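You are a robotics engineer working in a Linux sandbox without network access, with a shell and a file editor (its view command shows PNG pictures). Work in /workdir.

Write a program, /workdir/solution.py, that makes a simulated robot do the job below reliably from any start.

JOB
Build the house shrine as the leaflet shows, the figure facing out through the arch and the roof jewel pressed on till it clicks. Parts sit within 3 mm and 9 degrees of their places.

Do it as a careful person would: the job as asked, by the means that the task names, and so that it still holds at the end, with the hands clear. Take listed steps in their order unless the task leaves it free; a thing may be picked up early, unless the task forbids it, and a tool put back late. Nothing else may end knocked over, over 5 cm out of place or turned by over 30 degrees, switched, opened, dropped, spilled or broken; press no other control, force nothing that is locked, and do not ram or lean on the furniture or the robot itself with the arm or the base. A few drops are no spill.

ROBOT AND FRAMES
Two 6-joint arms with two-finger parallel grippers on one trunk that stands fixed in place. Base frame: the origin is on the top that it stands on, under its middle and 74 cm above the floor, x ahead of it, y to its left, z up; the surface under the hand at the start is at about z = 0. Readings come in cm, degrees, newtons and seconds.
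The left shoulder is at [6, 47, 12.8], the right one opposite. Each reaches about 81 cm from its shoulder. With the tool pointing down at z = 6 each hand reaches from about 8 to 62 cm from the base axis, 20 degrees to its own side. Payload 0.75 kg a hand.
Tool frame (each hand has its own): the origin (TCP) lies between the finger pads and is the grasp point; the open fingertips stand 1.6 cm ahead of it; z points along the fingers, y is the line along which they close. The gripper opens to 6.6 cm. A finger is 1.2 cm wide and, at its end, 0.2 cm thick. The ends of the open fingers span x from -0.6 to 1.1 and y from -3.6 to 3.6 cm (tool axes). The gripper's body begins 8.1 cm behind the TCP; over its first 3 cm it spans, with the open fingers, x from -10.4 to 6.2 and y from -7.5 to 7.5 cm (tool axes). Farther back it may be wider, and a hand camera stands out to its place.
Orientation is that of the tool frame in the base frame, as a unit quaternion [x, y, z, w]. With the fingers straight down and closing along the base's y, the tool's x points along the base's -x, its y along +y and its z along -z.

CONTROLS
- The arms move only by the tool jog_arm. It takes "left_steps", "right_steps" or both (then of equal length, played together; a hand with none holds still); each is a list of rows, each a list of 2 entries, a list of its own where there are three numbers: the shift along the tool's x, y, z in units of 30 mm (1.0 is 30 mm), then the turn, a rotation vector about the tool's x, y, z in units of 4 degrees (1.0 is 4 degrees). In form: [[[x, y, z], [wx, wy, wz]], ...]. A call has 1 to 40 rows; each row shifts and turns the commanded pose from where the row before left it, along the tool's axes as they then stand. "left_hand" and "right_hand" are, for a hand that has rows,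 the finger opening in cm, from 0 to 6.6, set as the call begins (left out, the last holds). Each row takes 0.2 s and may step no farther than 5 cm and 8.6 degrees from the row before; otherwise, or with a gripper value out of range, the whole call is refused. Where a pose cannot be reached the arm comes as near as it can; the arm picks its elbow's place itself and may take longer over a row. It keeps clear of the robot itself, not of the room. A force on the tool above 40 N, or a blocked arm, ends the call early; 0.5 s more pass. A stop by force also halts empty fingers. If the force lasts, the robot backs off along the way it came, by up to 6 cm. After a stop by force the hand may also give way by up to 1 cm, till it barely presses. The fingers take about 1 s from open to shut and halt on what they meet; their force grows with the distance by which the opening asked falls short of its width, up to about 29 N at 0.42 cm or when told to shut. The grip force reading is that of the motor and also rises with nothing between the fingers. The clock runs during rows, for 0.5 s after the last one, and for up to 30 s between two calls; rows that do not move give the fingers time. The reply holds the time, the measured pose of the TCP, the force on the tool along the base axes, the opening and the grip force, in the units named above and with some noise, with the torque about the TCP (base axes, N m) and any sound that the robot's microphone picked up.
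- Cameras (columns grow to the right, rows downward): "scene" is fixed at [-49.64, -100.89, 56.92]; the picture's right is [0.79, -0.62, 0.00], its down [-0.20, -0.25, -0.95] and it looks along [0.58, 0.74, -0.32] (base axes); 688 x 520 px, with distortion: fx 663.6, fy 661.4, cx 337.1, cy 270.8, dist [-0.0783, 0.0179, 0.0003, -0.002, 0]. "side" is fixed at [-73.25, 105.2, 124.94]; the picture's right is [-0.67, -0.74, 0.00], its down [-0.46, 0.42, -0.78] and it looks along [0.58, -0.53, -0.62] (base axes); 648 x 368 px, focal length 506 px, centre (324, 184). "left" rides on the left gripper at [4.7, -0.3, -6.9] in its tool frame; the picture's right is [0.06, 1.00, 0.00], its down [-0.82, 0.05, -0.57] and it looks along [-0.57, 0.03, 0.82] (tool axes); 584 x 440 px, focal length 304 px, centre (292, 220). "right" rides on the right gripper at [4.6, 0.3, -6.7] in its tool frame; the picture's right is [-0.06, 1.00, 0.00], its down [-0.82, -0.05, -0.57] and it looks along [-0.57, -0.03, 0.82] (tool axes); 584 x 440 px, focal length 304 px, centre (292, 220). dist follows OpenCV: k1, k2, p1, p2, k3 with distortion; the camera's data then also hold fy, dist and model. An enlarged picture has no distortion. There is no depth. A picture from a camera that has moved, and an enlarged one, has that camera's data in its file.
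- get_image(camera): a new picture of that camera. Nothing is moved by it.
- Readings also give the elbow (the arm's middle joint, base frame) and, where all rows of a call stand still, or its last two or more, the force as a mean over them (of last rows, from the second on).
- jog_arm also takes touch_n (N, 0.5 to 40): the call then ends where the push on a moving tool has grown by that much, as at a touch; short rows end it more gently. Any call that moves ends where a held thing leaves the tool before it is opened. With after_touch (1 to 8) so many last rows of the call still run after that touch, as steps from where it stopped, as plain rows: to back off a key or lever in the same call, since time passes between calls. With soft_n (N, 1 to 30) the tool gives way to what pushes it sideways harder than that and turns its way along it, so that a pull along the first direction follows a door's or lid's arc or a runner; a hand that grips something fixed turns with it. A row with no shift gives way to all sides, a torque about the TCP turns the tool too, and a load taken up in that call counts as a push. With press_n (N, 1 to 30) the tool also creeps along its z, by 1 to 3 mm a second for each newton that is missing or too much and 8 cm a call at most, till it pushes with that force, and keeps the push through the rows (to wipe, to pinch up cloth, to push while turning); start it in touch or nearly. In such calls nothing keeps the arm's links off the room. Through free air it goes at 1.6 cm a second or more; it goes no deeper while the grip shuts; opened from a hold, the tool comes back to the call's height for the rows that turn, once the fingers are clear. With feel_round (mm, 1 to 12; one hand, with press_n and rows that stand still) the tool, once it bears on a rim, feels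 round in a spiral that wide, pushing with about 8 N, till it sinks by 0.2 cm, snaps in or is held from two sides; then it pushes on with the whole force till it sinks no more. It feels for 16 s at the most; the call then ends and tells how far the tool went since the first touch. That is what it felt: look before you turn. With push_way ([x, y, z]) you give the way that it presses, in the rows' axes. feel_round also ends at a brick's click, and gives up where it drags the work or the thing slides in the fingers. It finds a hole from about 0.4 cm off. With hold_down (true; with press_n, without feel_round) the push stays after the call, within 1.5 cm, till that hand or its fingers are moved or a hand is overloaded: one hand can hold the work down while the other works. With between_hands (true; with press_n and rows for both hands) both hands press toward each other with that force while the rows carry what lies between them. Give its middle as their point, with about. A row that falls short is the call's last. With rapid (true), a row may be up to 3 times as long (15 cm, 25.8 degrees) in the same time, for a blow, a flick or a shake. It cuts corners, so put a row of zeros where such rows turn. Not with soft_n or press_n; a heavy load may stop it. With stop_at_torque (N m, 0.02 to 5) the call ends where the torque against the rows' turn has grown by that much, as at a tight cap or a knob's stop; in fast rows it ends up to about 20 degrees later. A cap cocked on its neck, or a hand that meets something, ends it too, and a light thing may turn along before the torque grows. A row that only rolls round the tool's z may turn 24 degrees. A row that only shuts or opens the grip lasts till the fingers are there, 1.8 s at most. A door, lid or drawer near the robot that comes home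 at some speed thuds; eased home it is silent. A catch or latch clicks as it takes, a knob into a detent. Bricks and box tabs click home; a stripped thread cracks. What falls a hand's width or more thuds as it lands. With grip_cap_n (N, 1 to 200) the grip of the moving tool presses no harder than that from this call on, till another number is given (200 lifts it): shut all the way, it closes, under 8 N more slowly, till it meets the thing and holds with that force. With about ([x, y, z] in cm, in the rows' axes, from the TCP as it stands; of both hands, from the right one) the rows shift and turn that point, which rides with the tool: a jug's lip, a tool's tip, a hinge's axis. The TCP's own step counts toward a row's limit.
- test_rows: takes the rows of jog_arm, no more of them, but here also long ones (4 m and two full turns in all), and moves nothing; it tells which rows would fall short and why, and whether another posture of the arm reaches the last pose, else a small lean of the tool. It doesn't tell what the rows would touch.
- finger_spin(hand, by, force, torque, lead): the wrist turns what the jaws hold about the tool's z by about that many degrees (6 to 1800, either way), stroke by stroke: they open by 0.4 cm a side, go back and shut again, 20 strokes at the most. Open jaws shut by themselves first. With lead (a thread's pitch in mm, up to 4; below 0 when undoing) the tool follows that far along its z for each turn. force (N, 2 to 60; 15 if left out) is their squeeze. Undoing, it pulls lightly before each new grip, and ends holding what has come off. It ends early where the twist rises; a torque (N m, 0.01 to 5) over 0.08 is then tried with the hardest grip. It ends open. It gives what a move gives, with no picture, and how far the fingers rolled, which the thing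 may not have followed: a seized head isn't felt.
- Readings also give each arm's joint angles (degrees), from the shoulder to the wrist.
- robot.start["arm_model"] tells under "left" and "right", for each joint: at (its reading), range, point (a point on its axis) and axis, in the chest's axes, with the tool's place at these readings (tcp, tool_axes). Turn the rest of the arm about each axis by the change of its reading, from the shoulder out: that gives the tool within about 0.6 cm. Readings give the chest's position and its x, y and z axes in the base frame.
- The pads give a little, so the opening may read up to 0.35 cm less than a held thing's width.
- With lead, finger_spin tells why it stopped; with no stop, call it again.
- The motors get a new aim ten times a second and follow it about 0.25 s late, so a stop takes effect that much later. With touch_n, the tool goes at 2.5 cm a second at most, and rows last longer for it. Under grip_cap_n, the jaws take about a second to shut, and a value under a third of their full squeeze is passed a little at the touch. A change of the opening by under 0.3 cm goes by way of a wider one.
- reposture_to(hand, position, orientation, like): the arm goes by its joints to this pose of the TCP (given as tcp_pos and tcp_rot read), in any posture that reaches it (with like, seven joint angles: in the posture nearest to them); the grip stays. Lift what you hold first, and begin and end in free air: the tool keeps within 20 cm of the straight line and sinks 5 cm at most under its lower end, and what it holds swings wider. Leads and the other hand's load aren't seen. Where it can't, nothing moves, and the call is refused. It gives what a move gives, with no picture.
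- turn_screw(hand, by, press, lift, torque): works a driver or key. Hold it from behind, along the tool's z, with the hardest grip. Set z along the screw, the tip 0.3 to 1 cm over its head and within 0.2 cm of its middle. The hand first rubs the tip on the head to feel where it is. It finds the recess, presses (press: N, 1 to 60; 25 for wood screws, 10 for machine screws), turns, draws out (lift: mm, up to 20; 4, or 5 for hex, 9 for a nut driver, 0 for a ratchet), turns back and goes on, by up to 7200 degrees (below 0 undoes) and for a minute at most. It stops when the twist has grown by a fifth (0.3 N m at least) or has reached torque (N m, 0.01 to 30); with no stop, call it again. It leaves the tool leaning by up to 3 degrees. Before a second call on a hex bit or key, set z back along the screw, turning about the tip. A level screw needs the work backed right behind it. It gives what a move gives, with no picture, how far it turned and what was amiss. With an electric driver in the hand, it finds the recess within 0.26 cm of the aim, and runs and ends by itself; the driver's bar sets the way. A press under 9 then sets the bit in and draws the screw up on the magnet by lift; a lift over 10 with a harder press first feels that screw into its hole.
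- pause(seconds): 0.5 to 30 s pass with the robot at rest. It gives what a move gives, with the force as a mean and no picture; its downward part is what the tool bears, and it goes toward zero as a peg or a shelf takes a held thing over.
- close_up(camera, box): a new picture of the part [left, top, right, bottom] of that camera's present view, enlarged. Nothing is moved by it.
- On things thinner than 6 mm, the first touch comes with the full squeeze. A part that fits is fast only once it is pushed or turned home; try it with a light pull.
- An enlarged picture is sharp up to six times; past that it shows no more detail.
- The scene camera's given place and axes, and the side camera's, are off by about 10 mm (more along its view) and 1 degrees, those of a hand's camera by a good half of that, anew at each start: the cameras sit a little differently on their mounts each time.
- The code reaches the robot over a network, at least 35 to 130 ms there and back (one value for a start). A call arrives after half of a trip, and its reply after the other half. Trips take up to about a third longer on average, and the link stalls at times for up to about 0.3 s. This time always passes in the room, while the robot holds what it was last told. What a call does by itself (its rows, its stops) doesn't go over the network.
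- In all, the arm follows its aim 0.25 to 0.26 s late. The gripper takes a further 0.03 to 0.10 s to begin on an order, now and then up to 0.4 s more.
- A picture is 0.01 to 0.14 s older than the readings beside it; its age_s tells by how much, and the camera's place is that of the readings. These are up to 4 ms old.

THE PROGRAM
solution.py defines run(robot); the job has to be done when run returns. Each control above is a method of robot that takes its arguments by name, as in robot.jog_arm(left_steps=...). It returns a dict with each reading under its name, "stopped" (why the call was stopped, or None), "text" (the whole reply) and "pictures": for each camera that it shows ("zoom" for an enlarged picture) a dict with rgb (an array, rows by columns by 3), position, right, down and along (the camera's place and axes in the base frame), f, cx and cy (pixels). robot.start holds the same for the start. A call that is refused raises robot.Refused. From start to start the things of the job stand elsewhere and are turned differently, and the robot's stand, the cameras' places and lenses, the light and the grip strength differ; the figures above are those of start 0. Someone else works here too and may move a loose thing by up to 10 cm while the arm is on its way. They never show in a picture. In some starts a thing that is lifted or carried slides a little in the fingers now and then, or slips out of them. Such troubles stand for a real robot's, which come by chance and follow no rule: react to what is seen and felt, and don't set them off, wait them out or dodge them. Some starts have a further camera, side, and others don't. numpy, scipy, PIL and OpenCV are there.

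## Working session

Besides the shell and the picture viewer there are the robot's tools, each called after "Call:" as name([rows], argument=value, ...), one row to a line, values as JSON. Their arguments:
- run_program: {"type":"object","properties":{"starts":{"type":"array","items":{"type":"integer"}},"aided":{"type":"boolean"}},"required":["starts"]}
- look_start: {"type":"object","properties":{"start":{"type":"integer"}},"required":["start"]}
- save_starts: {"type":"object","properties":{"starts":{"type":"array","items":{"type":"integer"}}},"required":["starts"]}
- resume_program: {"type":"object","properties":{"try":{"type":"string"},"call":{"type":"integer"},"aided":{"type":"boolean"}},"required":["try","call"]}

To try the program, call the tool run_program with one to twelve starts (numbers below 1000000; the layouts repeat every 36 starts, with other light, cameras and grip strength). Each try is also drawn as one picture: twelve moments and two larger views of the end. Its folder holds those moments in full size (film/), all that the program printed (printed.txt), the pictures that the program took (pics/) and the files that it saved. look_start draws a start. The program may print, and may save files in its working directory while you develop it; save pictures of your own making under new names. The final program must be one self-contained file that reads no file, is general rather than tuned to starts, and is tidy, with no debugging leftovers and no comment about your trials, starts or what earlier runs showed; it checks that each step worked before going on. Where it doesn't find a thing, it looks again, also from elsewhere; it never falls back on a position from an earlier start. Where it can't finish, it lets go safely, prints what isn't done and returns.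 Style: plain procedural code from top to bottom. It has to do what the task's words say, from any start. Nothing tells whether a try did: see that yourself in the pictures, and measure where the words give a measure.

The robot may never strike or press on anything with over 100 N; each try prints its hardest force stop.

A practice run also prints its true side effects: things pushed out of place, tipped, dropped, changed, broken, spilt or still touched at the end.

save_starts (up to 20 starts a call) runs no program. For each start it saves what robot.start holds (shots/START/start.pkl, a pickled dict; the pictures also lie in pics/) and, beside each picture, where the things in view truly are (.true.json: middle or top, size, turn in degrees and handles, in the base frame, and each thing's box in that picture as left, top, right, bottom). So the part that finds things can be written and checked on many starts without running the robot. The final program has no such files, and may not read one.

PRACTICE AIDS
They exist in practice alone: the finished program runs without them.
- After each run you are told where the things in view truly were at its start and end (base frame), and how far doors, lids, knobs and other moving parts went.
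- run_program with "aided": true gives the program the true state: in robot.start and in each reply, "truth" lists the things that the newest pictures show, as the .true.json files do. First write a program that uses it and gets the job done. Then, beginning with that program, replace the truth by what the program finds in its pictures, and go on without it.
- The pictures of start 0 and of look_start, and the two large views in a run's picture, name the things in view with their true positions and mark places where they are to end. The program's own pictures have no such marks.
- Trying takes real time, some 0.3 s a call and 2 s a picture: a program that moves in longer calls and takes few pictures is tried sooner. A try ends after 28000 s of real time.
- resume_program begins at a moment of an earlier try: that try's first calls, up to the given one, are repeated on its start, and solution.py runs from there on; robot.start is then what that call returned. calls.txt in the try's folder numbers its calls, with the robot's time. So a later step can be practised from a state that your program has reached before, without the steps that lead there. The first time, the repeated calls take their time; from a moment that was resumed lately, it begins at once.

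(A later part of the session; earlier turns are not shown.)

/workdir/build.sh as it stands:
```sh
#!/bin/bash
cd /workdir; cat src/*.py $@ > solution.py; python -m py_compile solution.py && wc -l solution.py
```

```bash
cd /workdir; ./build.sh exp/log.py; cat src/d_models.py src/e_arm.py src/f_plan.py
```

```text
1971 solution.py


# ---------------------------------------------------------------- shapes of the gripper and of the kit

def fingers(gap, whole=True):
    """The fingers in the tool frame; their tapered ends alone, or with the part next to the camera."""
    pieces = []
    for s in (-1, 1):
        ends = [(x, s * (gap / 2 + y), 1.6) for x in (-0.223, 0.77) for y in (0.0, 0.165)]
        ends += [(x, s * (gap / 2 + y), -3.0) for x in (-1.787, 1.721) for y in (0.412, 2.075)]
        pieces.append(solid(ends, 'black', False))
        if whole:
            roots = [(x, s * (gap / 2 + y), z) for x0, x1, y0, y1, z in
                     ((-1.8, 1.7, 0.4, 2.1, -2.9), (-2.6, 2.45, 0.45, 2.5, -4.2), (-2.6, 2.45, 0.5, 2.9, -5.6))
                     for x in (x0, x1) for y in (y0, y1)]
            pieces.append(solid(roots, 'black', False))
    return pieces


def pit(a, b, z, x=0.0, y=0.0):
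    return box(a, b, z - 0.004, z + 0.004, 'pit', x, y)


def peg(a, top, z0, z1, z2, x=0.0, y=0.0):
    return stack([(a, a, z0), (a, a, z1), (top, top, z2)], 'tan', x, y)


def limb(a, b, radius, stuff):
    """A rod with round ends."""
    ball = unit([(i, j, k) for i in (-1, 0, 1) for j in (-1, 0, 1) for k in (-1, 0, 1) if i or j or k]) * radius
    return solid(np.r_[ball + a, ball + b], stuff, False)


def eave(i, j):
    """An upturned corner of the roof."""
    points = [(8.2, 8.2, 0.6), (8.2, 8.2, 1.45), (5, 5, 0), (5, 5, 1.65), (8.13, 5, 0), (5, 8.13, 0), (8.13, 5, 0.75), (5, 8.13, 0.75)]
    return solid(np.array(points) * (i, j, 1), 'slate', False)


DECK, PEG = 2.4, 2.7
CORNERS = [(-1, 1), (1, 1), (-1, -1), (1, -1)]
PANEL = [(3.7, 0), (3.95, 0.25), (3.95, 11.55), (3.7, 11.8)]
SHAPES = dict(
    base=[box(7.5, 9.8, 0, 1.15, 'black'), box(7.1, 9.4, 1.15, DECK, 'red'), pit(1.03, 0.28, DECK, 0, 5.7), peg(0.47, 0.33, DECK, 3.1, 3.3, 0, PEG)]
    + [pit(0.53, 0.53, DECK, 4.5 * i, 3 + 4.5 * j) for i, j in CORNERS]
    + [turned([(r, DECK - 0.004), (r, DECK + 0.004)], 'pit', x, -6.9) for r, x in ((1.25, -5), (1.35, 0), (1.25, 5))],
    halo=[sheet([(1.3, 1.27), (2.0, 2.7), (2.55, 4), (2.75, 5.9), (2.6, 7.3), (2.3, 8.1), (1.3, 9.6), (0.02, 11.2)], 0.25, 'gold', False),
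          box(1.27, 0.35, 1, 1.27, 'gold'), stack([(0.88, 0.13, 0), (0.98, 0.23, 0.1), (0.98, 0.23, 1)], 'gold')],
    lotus=[turned([(1.8, 0), (1.8, 0.3)], 'gold'), turned([(1.8, 0.3), (2.2, 0.84), (2.11, 1.7)], 'gold', creases=True), peg(0.39, 0.27, 1.7, 2.38, 2.6)],
    figure=[turned(profile, 'robe', squash=0.8) for profile in (
        [(1.6, 0), (1.4, 2)], [(1.4, 2), (1.55, 3.9), (1.43, 5.03), (0.82, 5.66)], [(0.85, 5.6), (0.89, 6.37), (0.68, 7.02), (0.2, 7.43)])]
    + [box(0.14, 0.1, 0.55, 3.3, 'gold', 0, -1.25, False), turned([(0.15, 5.7), (0.44, 6.0), (0.44, 6.57), (0.15, 6.92)], 'tan', 0, -0.53, 0.75)]
    + [limb(a, (1.35 * s, -0.82, 3.36), 0.37, 'robe') for s in (-1, 1) for a in ((1.2 * s, -0.32, 4.7), (0, -1.46, 3.88))],
    post=[box(0.2875, 0.2875, 1, 13, 'red', 0.6125 * i, 0.6125 * j) for i, j in CORNERS]
    + [box(0.5, 0.5, 1, 13, 'red'), peg(0.35, 0.15, 13, 13.55, 14), peg(0.48, 0.36, 1, 0.25, 0)],
    plain=[sheet(PANEL, 0.25, 'brown')], lattice=[sheet(PANEL, 0.25, 'tan')],
    arch=[solid([(s * x, y, z) for x, z in PANEL + [(2.75, 0), (2.75, 11.8)] for y in (-0.25, 0.25)], 'gold') for s in (-1, 1)]
    + [box(2.75, 0.25, 0, 0.85, 'gold'), box(2.75, 0.25, 10.3, 11.8, 'gold')],
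    bowl=[turned([(1.19, 0), (1.29, 0.1), (1.29, 0.8)], 'brown'), turned([(1.46, 2.796), (1.46, 2.804)], 'black'),
          turned([(1.29, 0.8), (1.9, 1.3), (2.0, 1.7), (2.0, 2.6), (1.91, 2.8)], 'brown')],
    candlestick=[turned([(1.11, 0), (1.19, 0.08), (1.19, 0.87), (0.59, 1.28)], 'brown'), turned([(0.59, 1.28), (0.59, 3.55)], 'brown'),
                 turned([(0.59, 2.97), (0.78, 3.29), (0.59, 3.55)], 'brown'), turned([(0.59, 3.55), (0.99, 4.09), (0.99, 4.34)], 'brown'),
                 turned([(0.49, 4.34), (0.49, 6.19), (0.1, 6.4)], 'red')],
    lid=[turned([(1.3, 0), (1.4, 0.1), (1.4, 0.62)], 'gold'), turned([(1.9, 0.62), (1.9, 0.89), (1.34, 1.38), (0.62, 1.7)], 'gold'),
         turned([(0.62, 1.7), (0.62, 2.63), (0.29, 2.91)], 'gold')],
    ceiling=[stack([(5.6, 5.6, 0), (6.2, 6.2, 0.6), (6.2, 6.2, 1)], 'red'), peg(1.5, 1.3, 1, 2.15, 2.4)]
    + [pit(0.4, 0.4, z, 4.5 * i, 4.5 * j) for i, j in CORNERS for z in (0, 1)],
    roof=[stack([(a, b, 0), (a, b, 0.72), (min(a, 4.7), min(b, 4.7), 1.8)], 'slate', creases=False) for a, b in ((8.13, 5), (5, 8.13))]
    + [stack([(4.7, 4.7, 1.8), (1.68, 1.68, 3.8)], 'slate', creases=False), box(1.68, 1.68, 3.8, 5.12, 'gold'),
       turned([(0.26, 5.12), (0.26, 5.85), (0.16, 6.0)], 'gold')] + [eave(i, j) for i, j in CORNERS],
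    jewel=[turned([(0.8, 0), (0.8, 0.3)], 'gold'), turned([(0.8, 0.3), (1.05, 0.8), (1.14, 1.4), (1.0, 2.0), (0.5, 2.6), (0.07, 3.3)], 'gold')],
    rack=[box(4.63, 10.76, 0, 1.8, 'tan')], holder=[box(9.85, 2.9, 0, 2, 'tan')], leaflet=[box(0.05, 21.07, 0, 30.1, 'paper')])

# Rough solids for keeping clear: half width, half depth, bottom, top, corner radius.
BLOCKS = dict(
    base=[(7.5, 9.8, 0, DECK, 0)], halo=[(2.75, 0.35, 1, 8.5, 0), (1.4, 0.35, 0, 11.2, 0)], lotus=[(2.2, 2.2, 0, 1.7, 2.2), (0.4, 0.4, 0, 2.6, 0)],
    figure=[(1.7, 1.5, 0, 5.6, 1.2), (0.9, 0.9, 0, 7.4, 0.9)], post=[(0.9, 0.9, 1, 13, 0), (0.4, 0.4, 0, 14, 0)],
    plain=[(3.95, 0.25, 0, 11.8, 0)], lattice=[(3.95, 0.25, 0, 11.8, 0)], arch=[(3.95, 0.25, 0, 11.8, 0)],
    bowl=[(2, 2, 0, 2.8, 2)], candlestick=[(1.2, 1.2, 0, 1.2, 1.2), (1, 1, 0, 4.4, 1), (0.5, 0.5, 0, 6.4, 0.5)],
    lid=[(1.9, 1.9, 0, 1.4, 1.9), (0.65, 0.65, 0, 3, 0.65)], ceiling=[(6.2, 6.2, 0, 1, 0), (1.5, 1.5, 0, 2.4, 0)],
    roof=[(8.2, 8.2, 0, 1.5, 0), (4, 4, 0, 3, 0), (1.7, 1.7, 0, 5.1, 0), (0.3, 0.3, 0, 6, 0.3)], jewel=[(1.15, 1.15, 0, 3.3, 1.15)],
    rack=[(4.7, 10.8, 0, 1.8, 0)], holder=[(9.9, 2.9, 0, 2, 0)], leaflet=[(0.3, 21.2, 0, 30.2, 0)])

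# How the parts stand in the rack, in the holder and on the base.
STORED = dict(
    rack={'halo': flat(0, -8.92, 1), 'plain': flat(0, -4.38, 0.6), 'lattice 1': flat(0, 0.03, 0.6), 'arch': flat(0, 4.43, 0.6),
          'lattice 2': flat(0, 8.84, 0.6)},
    holder={'post %d' % (n + 1): flat(5 * n - 7.5, 0, 1) for n in range(4)}, base={})


# ---------------------------------------------------------------- moving the arms and taking pictures

NOMINAL = {h: SHOULDER[h].copy() for h in SIDE}
BAND = np.array([0.15, 0.6, 0.35, 0.15, 0.25, 0.12])
WIDE = 6.6
DETAIL = 30.0  # pixels to a cm in enlarged pictures
ARM = {h: dict(offset=np.zeros(6), held=None, white=None) for h in SIDE}
LINK = dict(robot=None, reply=None)


class Trouble(Exception):
    """A step did not go as planned."""


def other(h):
    return 'right' if h == 'left' else 'left'


def read_pose(reply, h):
    return pose(reply[h + '_tcp_pos'], Rotation.from_quat(reply[h + '_tcp_rot']).as_matrix())


def take_in(reply):
    LINK['reply'] = reply
    for h, arm in ARM.items():
        arm['q'] = inverse(h, moved(read_pose(reply, h), SHOULDER[h] - NOMINAL[h])) + arm['offset']
        arm['gap'] = reply[h + '_finger_gap']
        arm['tool'] = forward(h, arm['q'])


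def connect(robot):
    LINK['robot'] = robot
    take_in(robot.start)
    for h, arm in ARM.items():
        picture = robot.start['pictures'][h]
        axes = Rotation.from_matrix(np.c_[picture['right'], picture['down'], picture['along']]).as_matrix()
        arm['mount'] = inv(arm['tool']) @ pose(picture['position'], axes)
        arm['lens'] = dict(f=picture['f'], c=np.array([picture['cx'], picture['cy']]), size=np.array(picture['rgb'].shape[1::-1]))
        arm['command'] = arm['q'].copy()


def send(h, commands, rest=0, **options):
    """Play joint commands as rows, then rest for some rows. Tells why the arm was stopped, if it was."""
    arm = ARM[h]
    poses = [forward(h, q - arm['offset']) for q in [arm['command']] + list(commands)]
    steps = [inv(a) @ b for a, b in zip(poses, poses[1:])] + [np.eye(4)] * rest
    rows = [[(s[:3, 3] / 3).tolist(), (np.degrees(to_vec(s[:3, :3])) / 4).tolist()] for s in steps]
    for first in range(0, len(rows), 40):
        take_in(LINK['robot'].jog_arm(**{h + '_steps': rows[first:first + 40]}, **options))
        if LINK['reply']['stopped']:
            arm['command'] = arm['q'].copy()
            return LINK['reply']['stopped']
    if len(commands):
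        arm['command'] = commands[-1]
    return None


def led(h, path):
    """Commands for a path that run ahead of it by each joint's friction."""
    arm = ARM[h]
    lead, commands = np.clip(arm['command'] - arm['q'], -BAND, BAND), []
    for a, b in zip([arm['q']] + list(path), path):
        lead = np.clip(lead + 4 * (b - a), -BAND, BAND)
        commands.append(b + lead)
    return commands


def paced(h, path, pace):
    """The rows of a path of joint angles, speeding up and slowing down gently; pace is the share of full speed."""
    path = np.array(path)
    fine = np.concatenate([np.linspace(a, b, 2 + int(np.abs(b - a).max() / 3))[:-1] for a, b in zip(path, path[1:])] + [path[-1:]])
    poses = [forward(h, q) for q in fine]
    steps = np.array([between(a, b) for a, b in zip(poses, poses[1:])])
    cost = np.max([np.linalg.norm(steps[:, :3], axis=1) / 4.0, np.degrees(np.linalg.norm(steps[:, 3:], axis=1)) / 7.2,
                   np.abs(np.diff(fine, axis=0)).max(1) / 9], axis=0) / pace
    along = np.r_[0, np.cumsum(cost)]
    count = int(np.ceil(along[-1])) + 2
    speed = np.minimum(np.minimum(np.arange(1, count + 1), np.arange(count, 0, -1)) / 3, 1)
    at = np.cumsum(speed) / speed.sum() * along[-1]
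    return list(np.array([np.interp(at, along, joint) for joint in fine.T]).T)


def follow(h, legs, rest=2, pace=1.0, **options):
    """Run through legs of joint angles in free air, one after another."""
    arm, rows = ARM[h], []
    arm['command'] = arm['q'] + np.clip(arm['command'] - arm['q'], -BAND, BAND)
    for leg in legs:
        rows += paced(h, [rows[-1] if rows else arm['q']] + list(leg), pace)
    stopped = send(h, led(h, rows), rest, **options)
    if stopped:
        raise Trouble('the %s arm was stopped: %s' % (h, stopped))
    arm['command'] = arm['q'] + np.clip(arm['command'] - arm['q'], -BAND, BAND)


def straight(h, A, B):
    """Joint angles along the straight way from one tool pose to another."""
    step = between(A, B)
    count = 1 + int(max(norm(step[:3]), np.degrees(norm(step[3:])) / 3))
    return [inverse(h, nudge(A, step * (i + 1) / count)) for i in range(count)]


def set_gap(h, gap, rest=4, **options):
    send(h, [], rest, **{h + '_hand': float(np.clip(gap, 0, WIDE))}, **options)


def whiteness(image):
    """The colour of the grey table."""
    a = image[::3, ::3].reshape(-1, 3).astype(np.float32)
    grey = (np.ptp(a, axis=1) < 0.3 * a.mean(1)) & (a.mean(1) > 70) & (a.mean(1) < 200)
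    return np.median(a[grey], axis=0) if grey.sum() > 500 else np.float32(COLOURS['table'])


def camera(h, q=None):
    arm = ARM[h]
    return dict(arm['lens'], T=(arm['tool'] if q is None else forward(h, q)) @ arm['mount'])


def look(h, points=None):
    """A picture of the hand's camera, enlarged round the points if there are any."""
    arm, picture = ARM[h], None
    if points is not None:
        size, far = arm['lens']['size'], norm(np.mean(points, axis=0) - camera(h)['T'][:3, 3])
        uv = np.clip(project(camera(h), points), 0, size)
        half = size * max(np.max((np.ptp(uv, axis=0) + 16) / size), arm['lens']['f'] / (DETAIL * far), 0.2) / 2
        if half[0] < 0.46 * size[0]:
            middle = np.clip((uv.min(0) + uv.max(0)) / 2, half, size - half)
            box_ = [int(round(v)) for v in np.r_[middle - half, middle + half]]
            picture = LINK['robot'].close_up(camera=h, box=box_)['pictures']['zoom']
    if picture is None:
        picture = LINK['robot'].get_image(camera=h)['pictures'][h]
    image = picture['rgb']
    return dict(camera(h), f=picture['f'], c=np.array([picture['cx'], picture['cy']]), img=image, layers={}, arm=h,
                read=arm['q'] - arm['offset'], gap=arm['gap'], hand=[(fingers(arm['gap']), arm['tool'])], partner=ARM[other(h)]['q'].copy(),
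                white=whiteness(image) if arm['white'] is None else arm['white'])


# ---------------------------------------------------------------- keeping clear of things

THINGS = {}
ROOM = dict(floor=15.0, wall=52.0)
DICE = np.random.default_rng(1)
FINGER_BALLS = [(x, y, z, r) for xs, y, z, r in (
    ((-0.1, 0.65), 0.13, 1.47, 0.13), ((-0.25, 0.27, 0.75), 0.33, 0.7, 0.26), ((-0.45, 0.75), 0.58, -0.3, 0.42), ((-0.7, 0.8), 0.85, -1.5, 0.6),
    ((-1, 1), 1.25, -3, 0.85), ((-1.5, 1.4), 1.5, -4.7, 1.15), ((-1.3, 1.3), 2.0, -6.8, 1.5)) for x in xs]
BODY_BALLS = [(0, y, -10, 2.3) for y in (-5.6, -2.8, 0, 2.8, 5.6)] + [
    (4.9, 0, -7.8, 1.8), (3.5, 0, -10.5, 2.5), (-4, 0, -12, 2.8), (-7.8, 0, -12.5, 3.4), (0, 0, -13.5, 3.8), (0, 0, -17, 3.4), (0, 0, -20.5, 3.6)]
FIXED_BALLS = np.array([(-max(z - 10, 0) * 0.4, 0, z, 5.5 if z < 13 else 3.5) for z in range(3, 70, 5)]
                       + [(*SHOULDER[h][:2], z, r) for h in SIDE for z, r in ((-4, 12), (5, 7.5))])


def kind_of(name):
    return name.split()[0]


def block_corners(kind):
    return np.array([(i * a, j * b, z) for a, b, z0, z1, _ in BLOCKS[kind] for i, j in CORNERS for z in (z0, z1)])


def frame_points(kind):
    """Points along the edges of a kind's rough solids."""
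    points = []
    for a, b, z0, z1, r in BLOCKS[kind]:
        grid = np.stack(np.meshgrid(*[np.linspace(-1, 1, 2 + int(n / 0.7)) for n in (a, b, (z1 - z0) / 2)]), -1).reshape(-1, 3)
        grid = grid[np.sum(np.abs(grid) == 1, axis=1) > 1]
        across = unit(grid[:, :2]) if r else grid[:, :2]
        points.append(np.c_[across * (a, b), z0 + (grid[:, 2] + 1) * (z1 - z0) / 2])
    return np.concatenate(points)


FRAMES = {kind: frame_points(kind) for kind in BLOCKS}


def hand_balls(gap, held=None):
    """Balls (x, y, z, radius) round the gripper and what it holds, in the tool frame."""
    balls = np.array([(x, s * (gap / 2 + y), z, r) for x, y, z, r in FINGER_BALLS for s in (-1, 1)] + BODY_BALLS)
    if held:
        points = apply(held[1], FRAMES[kind_of(held[0])])
        balls = np.r_[balls, np.c_[points, np.zeros(len(points))]]
    return balls


def arm_balls(h, q, hand):
    """The balls of the hand and of the links, in the base frame."""
    T, _, points = chain(h, q)
    share = np.linspace(0, 1, 7)[:, None]
    upper, fore = points[1] + share * (points[2] - points[1]), points[2] + share[1:-1] * (points[3] - points[2])
    return np.c_[apply(T, hand[:, :3]), hand[:, 3]], np.r_[np.c_[upper, np.full(7, 4.8)], np.c_[fore, (4.2, 4, 3.4, 3.2, 3.2)]]


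def obstacles(h, skip=(), things=None, partner=True):
    """What an arm has to avoid: rounded boxes, and balls."""
    frames, sizes = [pose((0, 0, 50))], [(0, 0, 0, 0)]
    for name, T in (THINGS if things is None else things).items():
        if name not in skip:
            for a, b, z0, z1, r in BLOCKS[kind_of(name)]:
                frames.append(inv(T @ pose((0, 0, (z0 + z1) / 2))))
                sizes.append((a, b, (z1 - z0) / 2, r))
    balls = [FIXED_BALLS]
    if partner:
        mate = ARM[other(h)]
        balls += arm_balls(other(h), mate['q'], hand_balls(mate['gap'], mate['held']))
    return dict(frames=np.array(frames), sizes=np.array(sizes), balls=np.concatenate(balls))


def box_distance(points, space):
    """The distance of each point from the nearest rounded box."""
    local = np.abs(points @ space['frames'][:, :3, :3].transpose(0, 2, 1) + space['frames'][:, None, :3, 3])
    sizes = space['sizes'][:, None]
    side = local[..., :2] - sizes[..., :2] + sizes[..., 3:]
    side = np.linalg.norm(np.maximum(side, 0), axis=2) + np.minimum(side.max(2), 0) - sizes[..., 3]
    up = local[..., 2] - sizes[..., 2]
    return (np.hypot(np.maximum(side, 0), np.maximum(up, 0)) + np.minimum(np.maximum(side, up), 0)).min(0)


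def ball_distance(a, b):
    return (cdist(a[:, :3], b[:, :3]) - a[:, 3:] - b[:, 3]).min()


def clearance(h, q, hand, space):
    """The room left round an arm, and its height over what may stand on the table unseen (cm)."""
    front, links = arm_balls(h, q, hand)
    balls = np.r_[front, links[7:]]
    height = balls[:, 2] - balls[:, 3]
    room = min(np.min(box_distance(balls[:, :3], space) - balls[:, 3]), ball_distance(balls, space['balls']),
               ball_distance(front, links[:9]), np.min(ROOM['wall'] - balls[:, 0] - balls[:, 3]), height[balls[:, 3] > 1].min())
    return np.array([room, np.min(height - np.maximum(ROOM['floor'], np.minimum(np.abs(balls[:, 1]) - 48, 15)))])


def route(h, goal, margin=2.0):
    """Legs of joint angles that take an arm to the goal with room to spare, or None."""
    arm, space = ARM[h], obstacles(h)
    hand, nodes = hand_balls(arm['gap'], arm['held']), [arm['q'], goal]
    ends = [clearance(h, q, hand, space) - 0.2 for q in nodes]

    def roomy(q):
        need = np.min([room + np.abs(q - end).max() * np.array([0.08, 0.2]) for room, end in zip(ends, nodes)], axis=0)
        return np.all(clearance(h, q, hand, space) > np.minimum(need, margin))

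    def free(i, j):
        count = 2 + int(np.sum(np.abs(nodes[i] - nodes[j]) * (1, 1, 0.8, 0.5, 0.5, 0.2)) / 2.2)
        return all(roomy(q) for q in DICE.permutation(np.linspace(nodes[i], nodes[j], count + 1)[1:-1]))

    known = {}
    for extra in (0, 40, 120, 240):
        for n in range(extra):
            if n % 3:
                share = np.clip(DICE.uniform(-0.3, 1.3), 0, 1)
                q = nodes[0] + share * (goal - nodes[0]) + DICE.normal((0, -8, -3, 0, 0, 0), (12, 12, 14, 15, 18, 15)) * (0.7 + extra / 200)
            else:
                q = inverse(h, moved(forward(h, nodes[n % 2]), DICE.normal((0, 0, 1), 0.55) * DICE.uniform(2, 14)))
            q = np.clip(q, LOWEST, HIGHEST)
            if roomy(q):
                nodes.append(q)
        scaled = np.array(nodes) * (1, 1, 0.8, 0.6, 0.6, 0.5)
        cost = cdist(scaled, scaled) + 12
        for (i, j), fine in known.items():
            cost[i, j] = cost[j, i] = cost[i, j] if fine else 0
        for _ in range(150):
            total, before = dijkstra(cost, indices=0, return_predecessors=True)
            if np.isinf(total[1]):
                break
            way = [1]
            while way[0]:
                way.insert(0, before[way[0]])
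            for i, j in zip(way, way[1:]):
                if (i, j) not in known:
                    known[i, j] = known[j, i] = free(i, j)
                if not known[i, j]:
                    cost[i, j] = cost[j, i] = 0
                    break
            else:
                return [[nodes[i]] for i in way[1:]]
    return None


def go(h, goal, rest=2, then=()):
    """Take an arm round all obstacles to the goal, and on through further legs."""
    legs = route(h, goal)
    if legs is None:
        raise Trouble('no free way for the %s arm' % h)
    follow(h, legs + list(then), rest, 0.8 if ARM[h]['held'] else 1.0)


def park(h):
    home = inverse(h, pose((22, 33 * SIDE[h], 28), aim(-35 * SIDE[h])))
    if np.abs(home - ARM[h]['q']).max() > 5:
        go(h, home, 0)


def hidden_share(eye, points, space, more_balls):
    """How many of the points a box or a ball hides from the eye."""
    frames, sizes = space['frames'], space['sizes']
    half = sizes[:, None, :3] - sizes[:, None, 3:] * (0.15, 0.15, 0)
    start = points @ frames[:, :3, :3].transpose(0, 2, 1) + frames[:, None, :3, 3]
    way = (eye - points) @ frames[:, :3, :3].transpose(0, 2, 1) + 1e-9
    near, far = (-np.sign(way) * half - start) / way, (np.sign(way) * half - start) / way
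    hidden = ((near.max(2) < far.min(2)) & (near.max(2) > 0.01) & (near.max(2) < 1)).any(0)
    balls, way = np.r_[space['balls'], more_balls], eye - points
    arms = balls[:, None, :3] - points
    t = np.clip(np.sum(arms * way, axis=2) / np.sum(way * way, axis=1), 0, 1)
    return np.mean(hidden | (np.linalg.norm(arms - t[..., None] * way, axis=2) < balls[:, 3:]).any(0))


def vantages(h, points, far=(24, 38), rise=(25, 65), skip=(), unlike=(), spare=None):
    """Joint angles from which the hand's camera sees the points, the best first; unlike holds eyes to differ from."""
    arm, space, sight = ARM[h], obstacles(h), obstacles(h, skip)
    hand, centre, found = hand_balls(arm['gap'], arm['held']), np.mean(points, axis=0), []
    if spare is not None:
        space['balls'] = np.r_[space['balls'], spare]
    for _ in range(2500):
        back = turn_z(DICE.uniform(-np.pi, np.pi)) @ turn_y(-np.radians(DICE.uniform(*rise)))
        R = back @ turn_y(-np.pi / 2) @ turn_z(DICE.uniform(-np.pi, np.pi)) @ turn_z(np.pi / 2) @ turn_y(DICE.uniform(0, 0.4)) @ turn_z(-np.pi / 2)
        eye = centre + back[:, 0] * DICE.uniform(*far)
        T = pose(eye, R) @ inv(arm['mount'])
        q = inverse(h, T)
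        if slack(q) < 2 or abs(q[3]) > 100 or clearance(h, q, hand, space).min() < 2.5:
            continue
        uv = project(camera(h, q), points)
        outside = np.mean(np.any((uv < 10) | (uv > arm['lens']['size'] - 10), axis=1))
        hidden = hidden_share(eye, points, sight, np.c_[apply(T, hand[:28, :3]), hand[:28, 3] * 1.3])
        if hidden + outside > 0.7:
            continue
        alike = max([0] + [(unit(eye - centre) @ unit(e - centre)) ** 2 for e in unlike])
        found.append((5 * (hidden + outside) + 3 * alike + np.abs(q - arm['q']).max() / 100, len(found), q))
        if len(found) == 120:
            break
    return [q for cost, _, q in sorted(found)]


def face(h, points, **wishes):
    """Move a hand to where its camera sees the points, if it can."""
    for q in vantages(h, points, **wishes)[:4]:
        legs = route(h, q)
        if legs:
            follow(h, legs, 3)
            return True
    return False
```

```bash
cd /workdir; cat src/g_find.py src/h_learn.py
```

```text
# ---------------------------------------------------------------- finding things

CELL = 0.5
GRID_X, GRID_Y, GRID_Z = np.arange(-12, 80, CELL), np.arange(-68, 76, CELL), np.arange(CELL / 2, 15, CELL)
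GROUND = np.stack(np.meshgrid(GRID_X, GRID_Y, [0.5], indexing='ij'), -1)[:, :, 0]
LEANING = pose(R=rot('y', 29))
# The turns at which each kind is sought.
TURNS = dict(base=range(0, 180, 10), leaflet=range(-12, 13, 3), rack=range(0, 360, 6), holder=range(0, 180, 6),
             roof=range(0, 90, 10), ceiling=range(0, 90, 10))
# The turns that look much alike from afar, and are told apart from near.
SPINS = dict(base=(0, 180), rack=(0, 180), holder=(0, 180), figure=range(0, 360, 20), lotus=range(0, 90, 12))
SEEN = set()
LARGE = ['leaflet', 'rack', 'holder', 'roof', 'ceiling']
SMALL = ['figure', 'candlestick 1', 'candlestick 2', 'bowl', 'lotus', 'lid', 'jewel']


def known(but=()):
    return [(SHAPES[kind_of(name)], T) for name, T in THINGS.items() if name not in but]


def usable(view, scene=()):
    """Where the picture shows neither the fingers nor the other arm nor the scene's things."""
    mask = np.ones(view['img'].shape[:2], np.float32)
    for model, T in view['hand'] + list(scene):
        for piece in model:
            points = apply(T, piece['points'])
            if np.max((points - view['T'][:3, 3]) @ view['T'][:3, 2]) > 3:
                hull = cv2.convexHull(np.clip(project(view, points), -2e4, 2e4).astype(np.int32))
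                cv2.fillConvexPoly(mask, hull, 0)
                cv2.polylines(mask, [hull], True, 0, 7)
    balls = np.concatenate(arm_balls(other(view['arm']), view['partner'], hand_balls(WIDE)) + (FIXED_BALLS,))
    depth = (balls[:, :3] - view['T'][:3, 3]) @ view['T'][:3, 2]
    for ball, far in zip(balls, depth):
        if far > ball[3] + 3:
            cv2.circle(mask, [int(v) for v in project(view, ball[:3])], int(ball[3] * view['f'] / far) + 2, 0, -1)
    return mask


def volume(views, scene=(), heights=GRID_Z):
    """For each cell over the table the mean of the tints that the views show there, and how well the table is seen."""
    total = np.zeros((len(heights), len(GRID_X), len(GRID_Y), 4), np.float32)
    seen = np.zeros(total.shape[:3], np.float32)
    for view in views:
        mask, R = usable(view, scene), view['T'][:3, :3]
        image = tints(view, 1.0) * mask[..., None]
        lens = np.array([[view['f'], 0, view['c'][0] - 0.5], [0, view['f'], view['c'][1] - 0.5], [0, 0, 1]]) @ R.T
        depth = np.float32((GROUND - view['T'][:3, 3]) @ R[:, 2])
        for k, z in enumerate(heights):
            warp = lens @ np.c_[(0, CELL, 0), (CELL, 0, 0), (GRID_X[0], GRID_Y[0], z) - view['T'][:3, 3]]
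            far = depth + np.float32((z - 0.5) * R[2, 2])
            weight = (far > 5) * (45 / np.maximum(far, 45)) ** 3
            how = dict(dsize=depth.shape[::-1], flags=cv2.INTER_LINEAR | cv2.WARP_INVERSE_MAP)
            total[k] += cv2.warpPerspective(image, warp, **how) * weight[..., None]
            seen[k] += cv2.warpPerspective(mask, warp, **how) * weight
    return np.moveaxis(total / (seen[..., None] + 0.3), 3, 0).copy(), seen[0]


def whole(name, but=()):
    """The model of a thing together with all that stands in it."""
    return SHAPES[kind_of(name)] + joined((SHAPES[kind_of(part)], T) for part, T in STORED.get(name, {}).items() if part not in but)


def probes(name):
    """Points on a thing's surface and points beside it, each with a tint and a weight."""
    if name == 'leaflet':
        inner = apply(LEANING, list(product([0], range(-20, 21, 4), (0.5, 1.5))) + list(product([0], (-20.3, 20.3), range(1, 12))))
        outer = np.r_[list(product((-1, -2), range(-20, 21, 4), [0])), apply(LEANING, list(product([0], (-22.3, 22.3), range(1, 12))))]
        return np.r_[inner, outer], np.full(88, 3), np.repeat((1, -1), 44) / 44
    model, found = whole(name), []
    corners = np.concatenate([piece['points'] for piece in model])
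    centre, size = (corners.min(0) + corners.max(0)) / 2, norm(np.ptp(corners, axis=0))
    pixels = np.random.default_rng(0).uniform(-0.5, 0.5, (500, 2)) * size
    for azimuth in range(20, 360, 45):
        back = rot('z', azimuth) @ rot('y', -40)
        view = dict(T=pose(centre + back[:, 0] * 200, back @ rot('y', -90)), f=200.0, c=np.zeros(2))
        depth, owner, stuff, normal = cast(view, pixels, [(model, np.eye(4))])
        points = view['T'][:3, 3] + rays(view, pixels) * depth[:, None]
        found.append(np.c_[points, normal, KINDS[stuff]][owner == 0])
    found = np.concatenate(found)
    points, tint, weights = [], [], []
    for t in range(3):
        alike = found[(found[:, 6] == t) & (found[:, 2] < GRID_Z[-1])]
        sides = alike[np.abs(alike[:, 5]) < 0.9]
        for part, depth, sign in ((alike, -0.2, 1), (sides, 1.1, -0.8)):
            part = part[::1 + len(part) // 70]
            points.append(part[:, :3] + depth * (part[:, 3:6] if sign > 0 else unit(part[:, 3:6] * (1, 1, 0))))
            tint += [t] * len(part)
            weights += [sign * np.sqrt(len(alike) / len(found)) / max(len(part), 1)] * len(part)
    return np.concatenate(points), tint, weights


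def peaks(cells, name, allowed=True):
    """The likeliest upright place of a thing in a volume, with its score."""
    points, tint, weights = probes(name)
    pad = 48
    cells = np.pad(cells, ((0, 0), (0, 0), (pad, pad), (pad, pad)))
    best, best_yaw = np.full(GROUND.shape[:2], -1, np.float32), np.zeros(GROUND.shape[:2])
    for yaw in TURNS.get(name, [0]):
        at = np.round(points @ rot('z', yaw).T / CELL + (pad, pad, -0.5)).astype(int)
        score = np.zeros_like(best)
        for (i, j, k), t, weight in zip(np.clip(at, 0, (2 * pad, 2 * pad, len(GRID_Z) - 1)), tint, weights):
            score += np.float32(weight) * cells[t, k, i:i + len(GRID_X), j:j + len(GRID_Y)]
        best_yaw[score > best] = yaw
        best = np.maximum(best, score)
    i, j = np.unravel_index(np.where(allowed, best, -1).argmax(), best.shape)
    return float(best[i, j]), flat(GRID_X[i], GRID_Y[j], 0, best_yaw[i, j])


def free_ground(but=()):
    """The cells of the table within reach that nothing known stands on."""
    cells, space = GROUND.reshape(-1, 3), obstacles('left', but, partner=False)
    near = np.min([np.linalg.norm(cells - SHOULDER[h], axis=1) for h in SIDE], axis=0)
    free = (box_distance(cells, space) > 1) & (near < 70) & (near > 16) & (np.hypot(cells[:, 0], cells[:, 1]) > 8)
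    if 'leaflet' in THINGS:
        local = apply(inv(THINGS['leaflet']), cells)
        free &= ((local[:, 0] < 0) | (np.abs(local[:, 1]) > 21)) & (cells[:, 0] < ROOM['wall'])
    return (free & (cells[:, 0] > 2) & (np.abs(cells[:, 1]) < 56)).reshape(GROUND.shape[:2])


def put(name, T):
    """Note where a thing is, with all that stands in it."""
    THINGS[name] = T
    for part, inside in STORED.get(name, {}).items():
        THINGS[part] = T @ inside


def forget(name):
    for part in [name] + list(STORED.get(name, {})):
        THINGS.pop(part, None)


def bounds(name, T, margin=0.0):
    """The corners of a box round a thing and all that stands in it."""
    points = np.concatenate([block_corners(kind_of(name))] + [
        apply(inside, block_corners(kind_of(part))) for part, inside in STORED.get(name, {}).items()])
    low, high = points.min(0) - (margin, margin, 0), np.minimum(points.max(0), 25 if name != 'leaflet' else (25, 25, 12)) + margin
    return apply(T, list(product(*zip(low, high))))


def watch(points, zoom=True, **wishes):
    """A picture of the points by whichever free hand gets a view of them, or None."""
    hands = sorted((h for h in SIDE if not ARM[h]['held']), key=lambda h: norm(np.mean(points, axis=0) - SHOULDER[h]))
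    for h, make_way in product(hands, (False, True)):
        if make_way and not ARM[other(h)]['held']:
            park(other(h))
        if face(h, points, **wishes):
            return look(h, points if zoom else None)
    return None


def cover(views, times, interest):
    """Add views till the table has been seen so many times wherever it is of interest."""
    interest = interest * free_ground()
    for _ in range(8):
        need = interest * np.clip(1 - volume(views, known(), [1.0])[1] / times, 0, 1)
        need = need * cv2.GaussianBlur(need, (0, 0), 5 / CELL)
        if need.max() < 0.2:
            break
        target = GROUND[np.unravel_index(need.argmax(), need.shape)]
        near = np.linalg.norm(GROUND - target, axis=2) < 12
        points = GROUND[near & (need > 0.2 * need.max())]
        eyes = [v['T'][:3, 3] for v in views[-3:]]
        view = watch(points[::1 + len(points) // 30], False, far=(30, 44), rise=(45, 85), unlike=eyes)
        views += [view] if view else []
        interest = np.where(near, interest * 0.8, interest)


def examine(name, T):
    """Look from near at what may be the thing. Gives the pictures, and its pose if it is."""
    kind, views, points = kind_of(name), [], bounds(name, T, 1.0)
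    size = norm(np.ptp(points, axis=0))
    for rise in ((50, 75), (30, 55), (30, 70))[:3 if kind == 'figure' else 2]:
        view = watch(points, far=(18 + 0.5 * size, 30 + 0.6 * size), rise=rise, unlike=[v['T'][:3, 3] for v in views])
        views += [view] if view else []
    if not views:
        return views, None
    doubt = spread((0.6, 0.6, 0.1), (0.3, 0.3, 3))
    found = recognise(views, whole(name), T, doubt, SPINS.get(kind, [0]), known())
    print('  examined', name, np.round(found['T'][:3, 3], 2), round(yaw_of(found['T']), 1), len(views), 'share %.2f suits %.2f' % (found['share'], found['suits']))
    return views, found['T'] if found['share'] > 0.55 and (found['suits'] > 0.3 or kind == 'leaflet') else None


def seek(names, views, near=None):
    """Find things on the table, round a place if one is given; their likeliest places are examined from near."""
    interest = np.ones(GROUND.shape[:2]) if near is None else np.exp(-(np.linalg.norm(GROUND - near, axis=2) / 20) ** 4)
    refused = []
    for attempt in range(6):
        missing = [name for name in names if name not in THINGS]
        if not missing:
            break
        ROOM['floor'] = min(max(bounds(name, np.eye(4))[:, 2].max() for name in missing + [n for n in SMALL if n not in SEEN]), 25)
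        cover(views, 2 + attempt, interest if attempt < 3 else np.ones_like(interest))
        cells, _ = volume(views, known())
        for name in missing:
            allowed = free_ground() & (interest > 0.3 * (attempt < 3))
            for kind, place in refused:
                allowed &= (kind != kind_of(name)) | (np.linalg.norm(GROUND - place, axis=2) > 2)
            score, T = peaks(cells, name, allowed)
            print(name, 'peak %.2f' % score, T[:2, 3], LINK['reply']['time_s'], len(views))
            if score > 0.12:
                closer, found = examine(name, T @ LEANING if name == 'leaflet' else T)
                views += closer
                if found is None:
                    refused.append((kind_of(name), T[:3, 3]))
                else:
                    put(name, found)
                    SEEN.add(name)
                    if name == 'leaflet':
                        ROOM['wall'] = found[0, 3] + 17
    ROOM['floor'] = 2.0
    missing = [name for name in names if name not in THINGS]
    if missing:
        raise Trouble('not found: ' + ', '.join(missing))


# ---------------------------------------------------------------- calibrating the arms on the base

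def fit_mount(h, view):
    """Find how the camera sits on the gripper from where it sees the fingers."""
    arm = ARM[h]
    model = [solid(apply(inv(arm['mount']), piece['points']), 'black', False) for piece in fingers(arm['gap'], False)]
    views = [dict(v, T=np.eye(4), img=v['img'][:int(0.6 * len(v['img']))], layers={}, hand=[]) for v in view]
    found = body(model, np.eye(4), spread((0.4, 0.4, 0.8), 0.5))
    search(views, found)
    fit(views, [found])
    if found['share'] > 0.5:
        arm['mount'] = arm['mount'] @ inv(found['T'])


def refreshed(view):
    """The view as the present calibration places it."""
    h = view['arm']
    tool = forward(h, view['read'] + ARM[h]['offset'])
    return dict(view, T=tool @ ARM[h]['mount'], hand=[(view['hand'][0][0], tool)], white=ARM[h]['white'])


def calibrate(views, mounts):
    """Adjust joint offsets, mounts and the base's place till all sightings of the base agree."""
    sigma = np.r_[np.tile(np.r_[1.5, 1.5, 1.5, 4, 4, 4, [0.08] * 3, [0.005] * 3, [0.12] * 3], 2), 50, 50, 5]
    for _ in range(6):
        x = np.concatenate([np.r_[ARM[h]['offset'], between(mounts[h], ARM[h]['mount']), SHOULDER[h] - NOMINAL[h]] for h in SIDE] + [np.zeros(3)])
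        H, g = np.diag(sigma ** -2.0), -x / sigma ** 2
        for view in views:
            if 'sighting' in view:
                h = view['arm']
                tool, axes, points = chain(h, view['read'] + ARM[h]['offset'])
                eye = tool @ ARM[h]['mount']
                seen, R = eye @ view['sighting'], tool[:3, :3]
                J, first = np.zeros((6, 33)), 15 * (h == 'right')
                J[:, first:first + 6] = np.radians(np.vstack([np.cross(axes, seen[:3, 3] - points).T, axes.T]))
                J[:3, first + 6:first + 15] = np.c_[R, np.cross(R.T, seen[:3, 3] - eye[:3, 3]).T, np.eye(3)]
                J[3:, first + 9:first + 12] = R
                J[[0, 1, 5], [30, 31, 32]] = -1
                miss, W = between(seen, THINGS['base']), np.linalg.inv(spread((0.06, 0.06, 0.08), (0.25, 0.25, 0.12)))
                W = W / (1 + np.sqrt(miss @ W @ miss) / 5)
                H, g = H + J.T @ W @ J, g + J.T @ W @ miss
        step = np.linalg.solve(H, g)
        for h, part in zip(SIDE, (step[:15], step[15:30])):
            ARM[h]['offset'] = ARM[h]['offset'] + part[:6]
            ARM[h]['command'] = ARM[h]['command'] + part[:6]
            ARM[h]['mount'] = nudge(ARM[h]['mount'], part[6:12])
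            SHOULDER[h] += part[12:]
        THINGS['base'] = nudge(THINGS['base'], np.r_[step[30:32], 0, 0, 0, step[32]])
    take_in(LINK['reply'])


def sight_base(view, guesses, doubt):
    """Note in the view where it shows the base, as seen from the camera."""
    found = max((locate([view], SHAPES['base'], guess, doubt) for guess in guesses), key=lambda b: b['share'])
    T = found['T']
    shown = np.mean(np.all(np.abs(project(view, apply(T, block_corners('base'))) / view['img'].shape[1::-1] - 0.5) < 0.5, axis=1))
    if found['share'] > 0.72 and shown > 0.7:
        view['sighting'] = inv(view['T']) @ T
        return T
    return None


def first_sight(view):
    """Search a single view for the base."""
    _, T = peaks(volume([view])[0], 'base')
    return sight_base(view, [T @ flat(0, 0, 0, yaw) for yaw in (0, 180)], spread(1.3, 4.0))


def around(x, y, z=0.0, size=8.0):
    return np.array([(x + i * size, y + j * size, z) for i, j in CORNERS])


def learn_arms():
    """Find the base, and calibrate both arms and cameras on it. Gives the views taken."""
    views, mounts = [], {h: ARM[h]['mount'] for h in SIDE}
    park('right')
    for h in SIDE:
        own, eyes = [], []
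        for attempt in range(14):
            sighted = sum('sighting' in v for v in own)
            if sighted == 7:
                break
            points = apply(THINGS['base'], block_corners('base')) if 'base' in THINGS else around(28, 2, 0, 12)
            face(h, points, far=(30, 44), rise=(32, 80), unlike=eyes, skip=['base'])
            own.append(look(h))
            eyes.append(own[-1]['T'][:3, 3])
            ARM[h]['white'] = np.median([whiteness(v['img']) for v in own], axis=0).astype(np.float32)
            if attempt == 1:
                fit_mount(h, own)
                mounts[h] = ARM[h]['mount']
            own[-1] = refreshed(own[-1])
            T = sight_base(own[-1], [THINGS['base']], spread(1.3, 2.5)) if sighted > 1 else first_sight(own[-1])
            if T is not None:
                THINGS.setdefault('base', flat(T[0, 3], T[1, 3], 0, yaw_of(T)))
                calibrate(views + own, mounts)
        if sum('sighting' in v for v in own) < 4:
            raise Trouble('the %s camera does not find the base' % h)
        views += own
        park(h)
    return [refreshed(v) for v in views]
```

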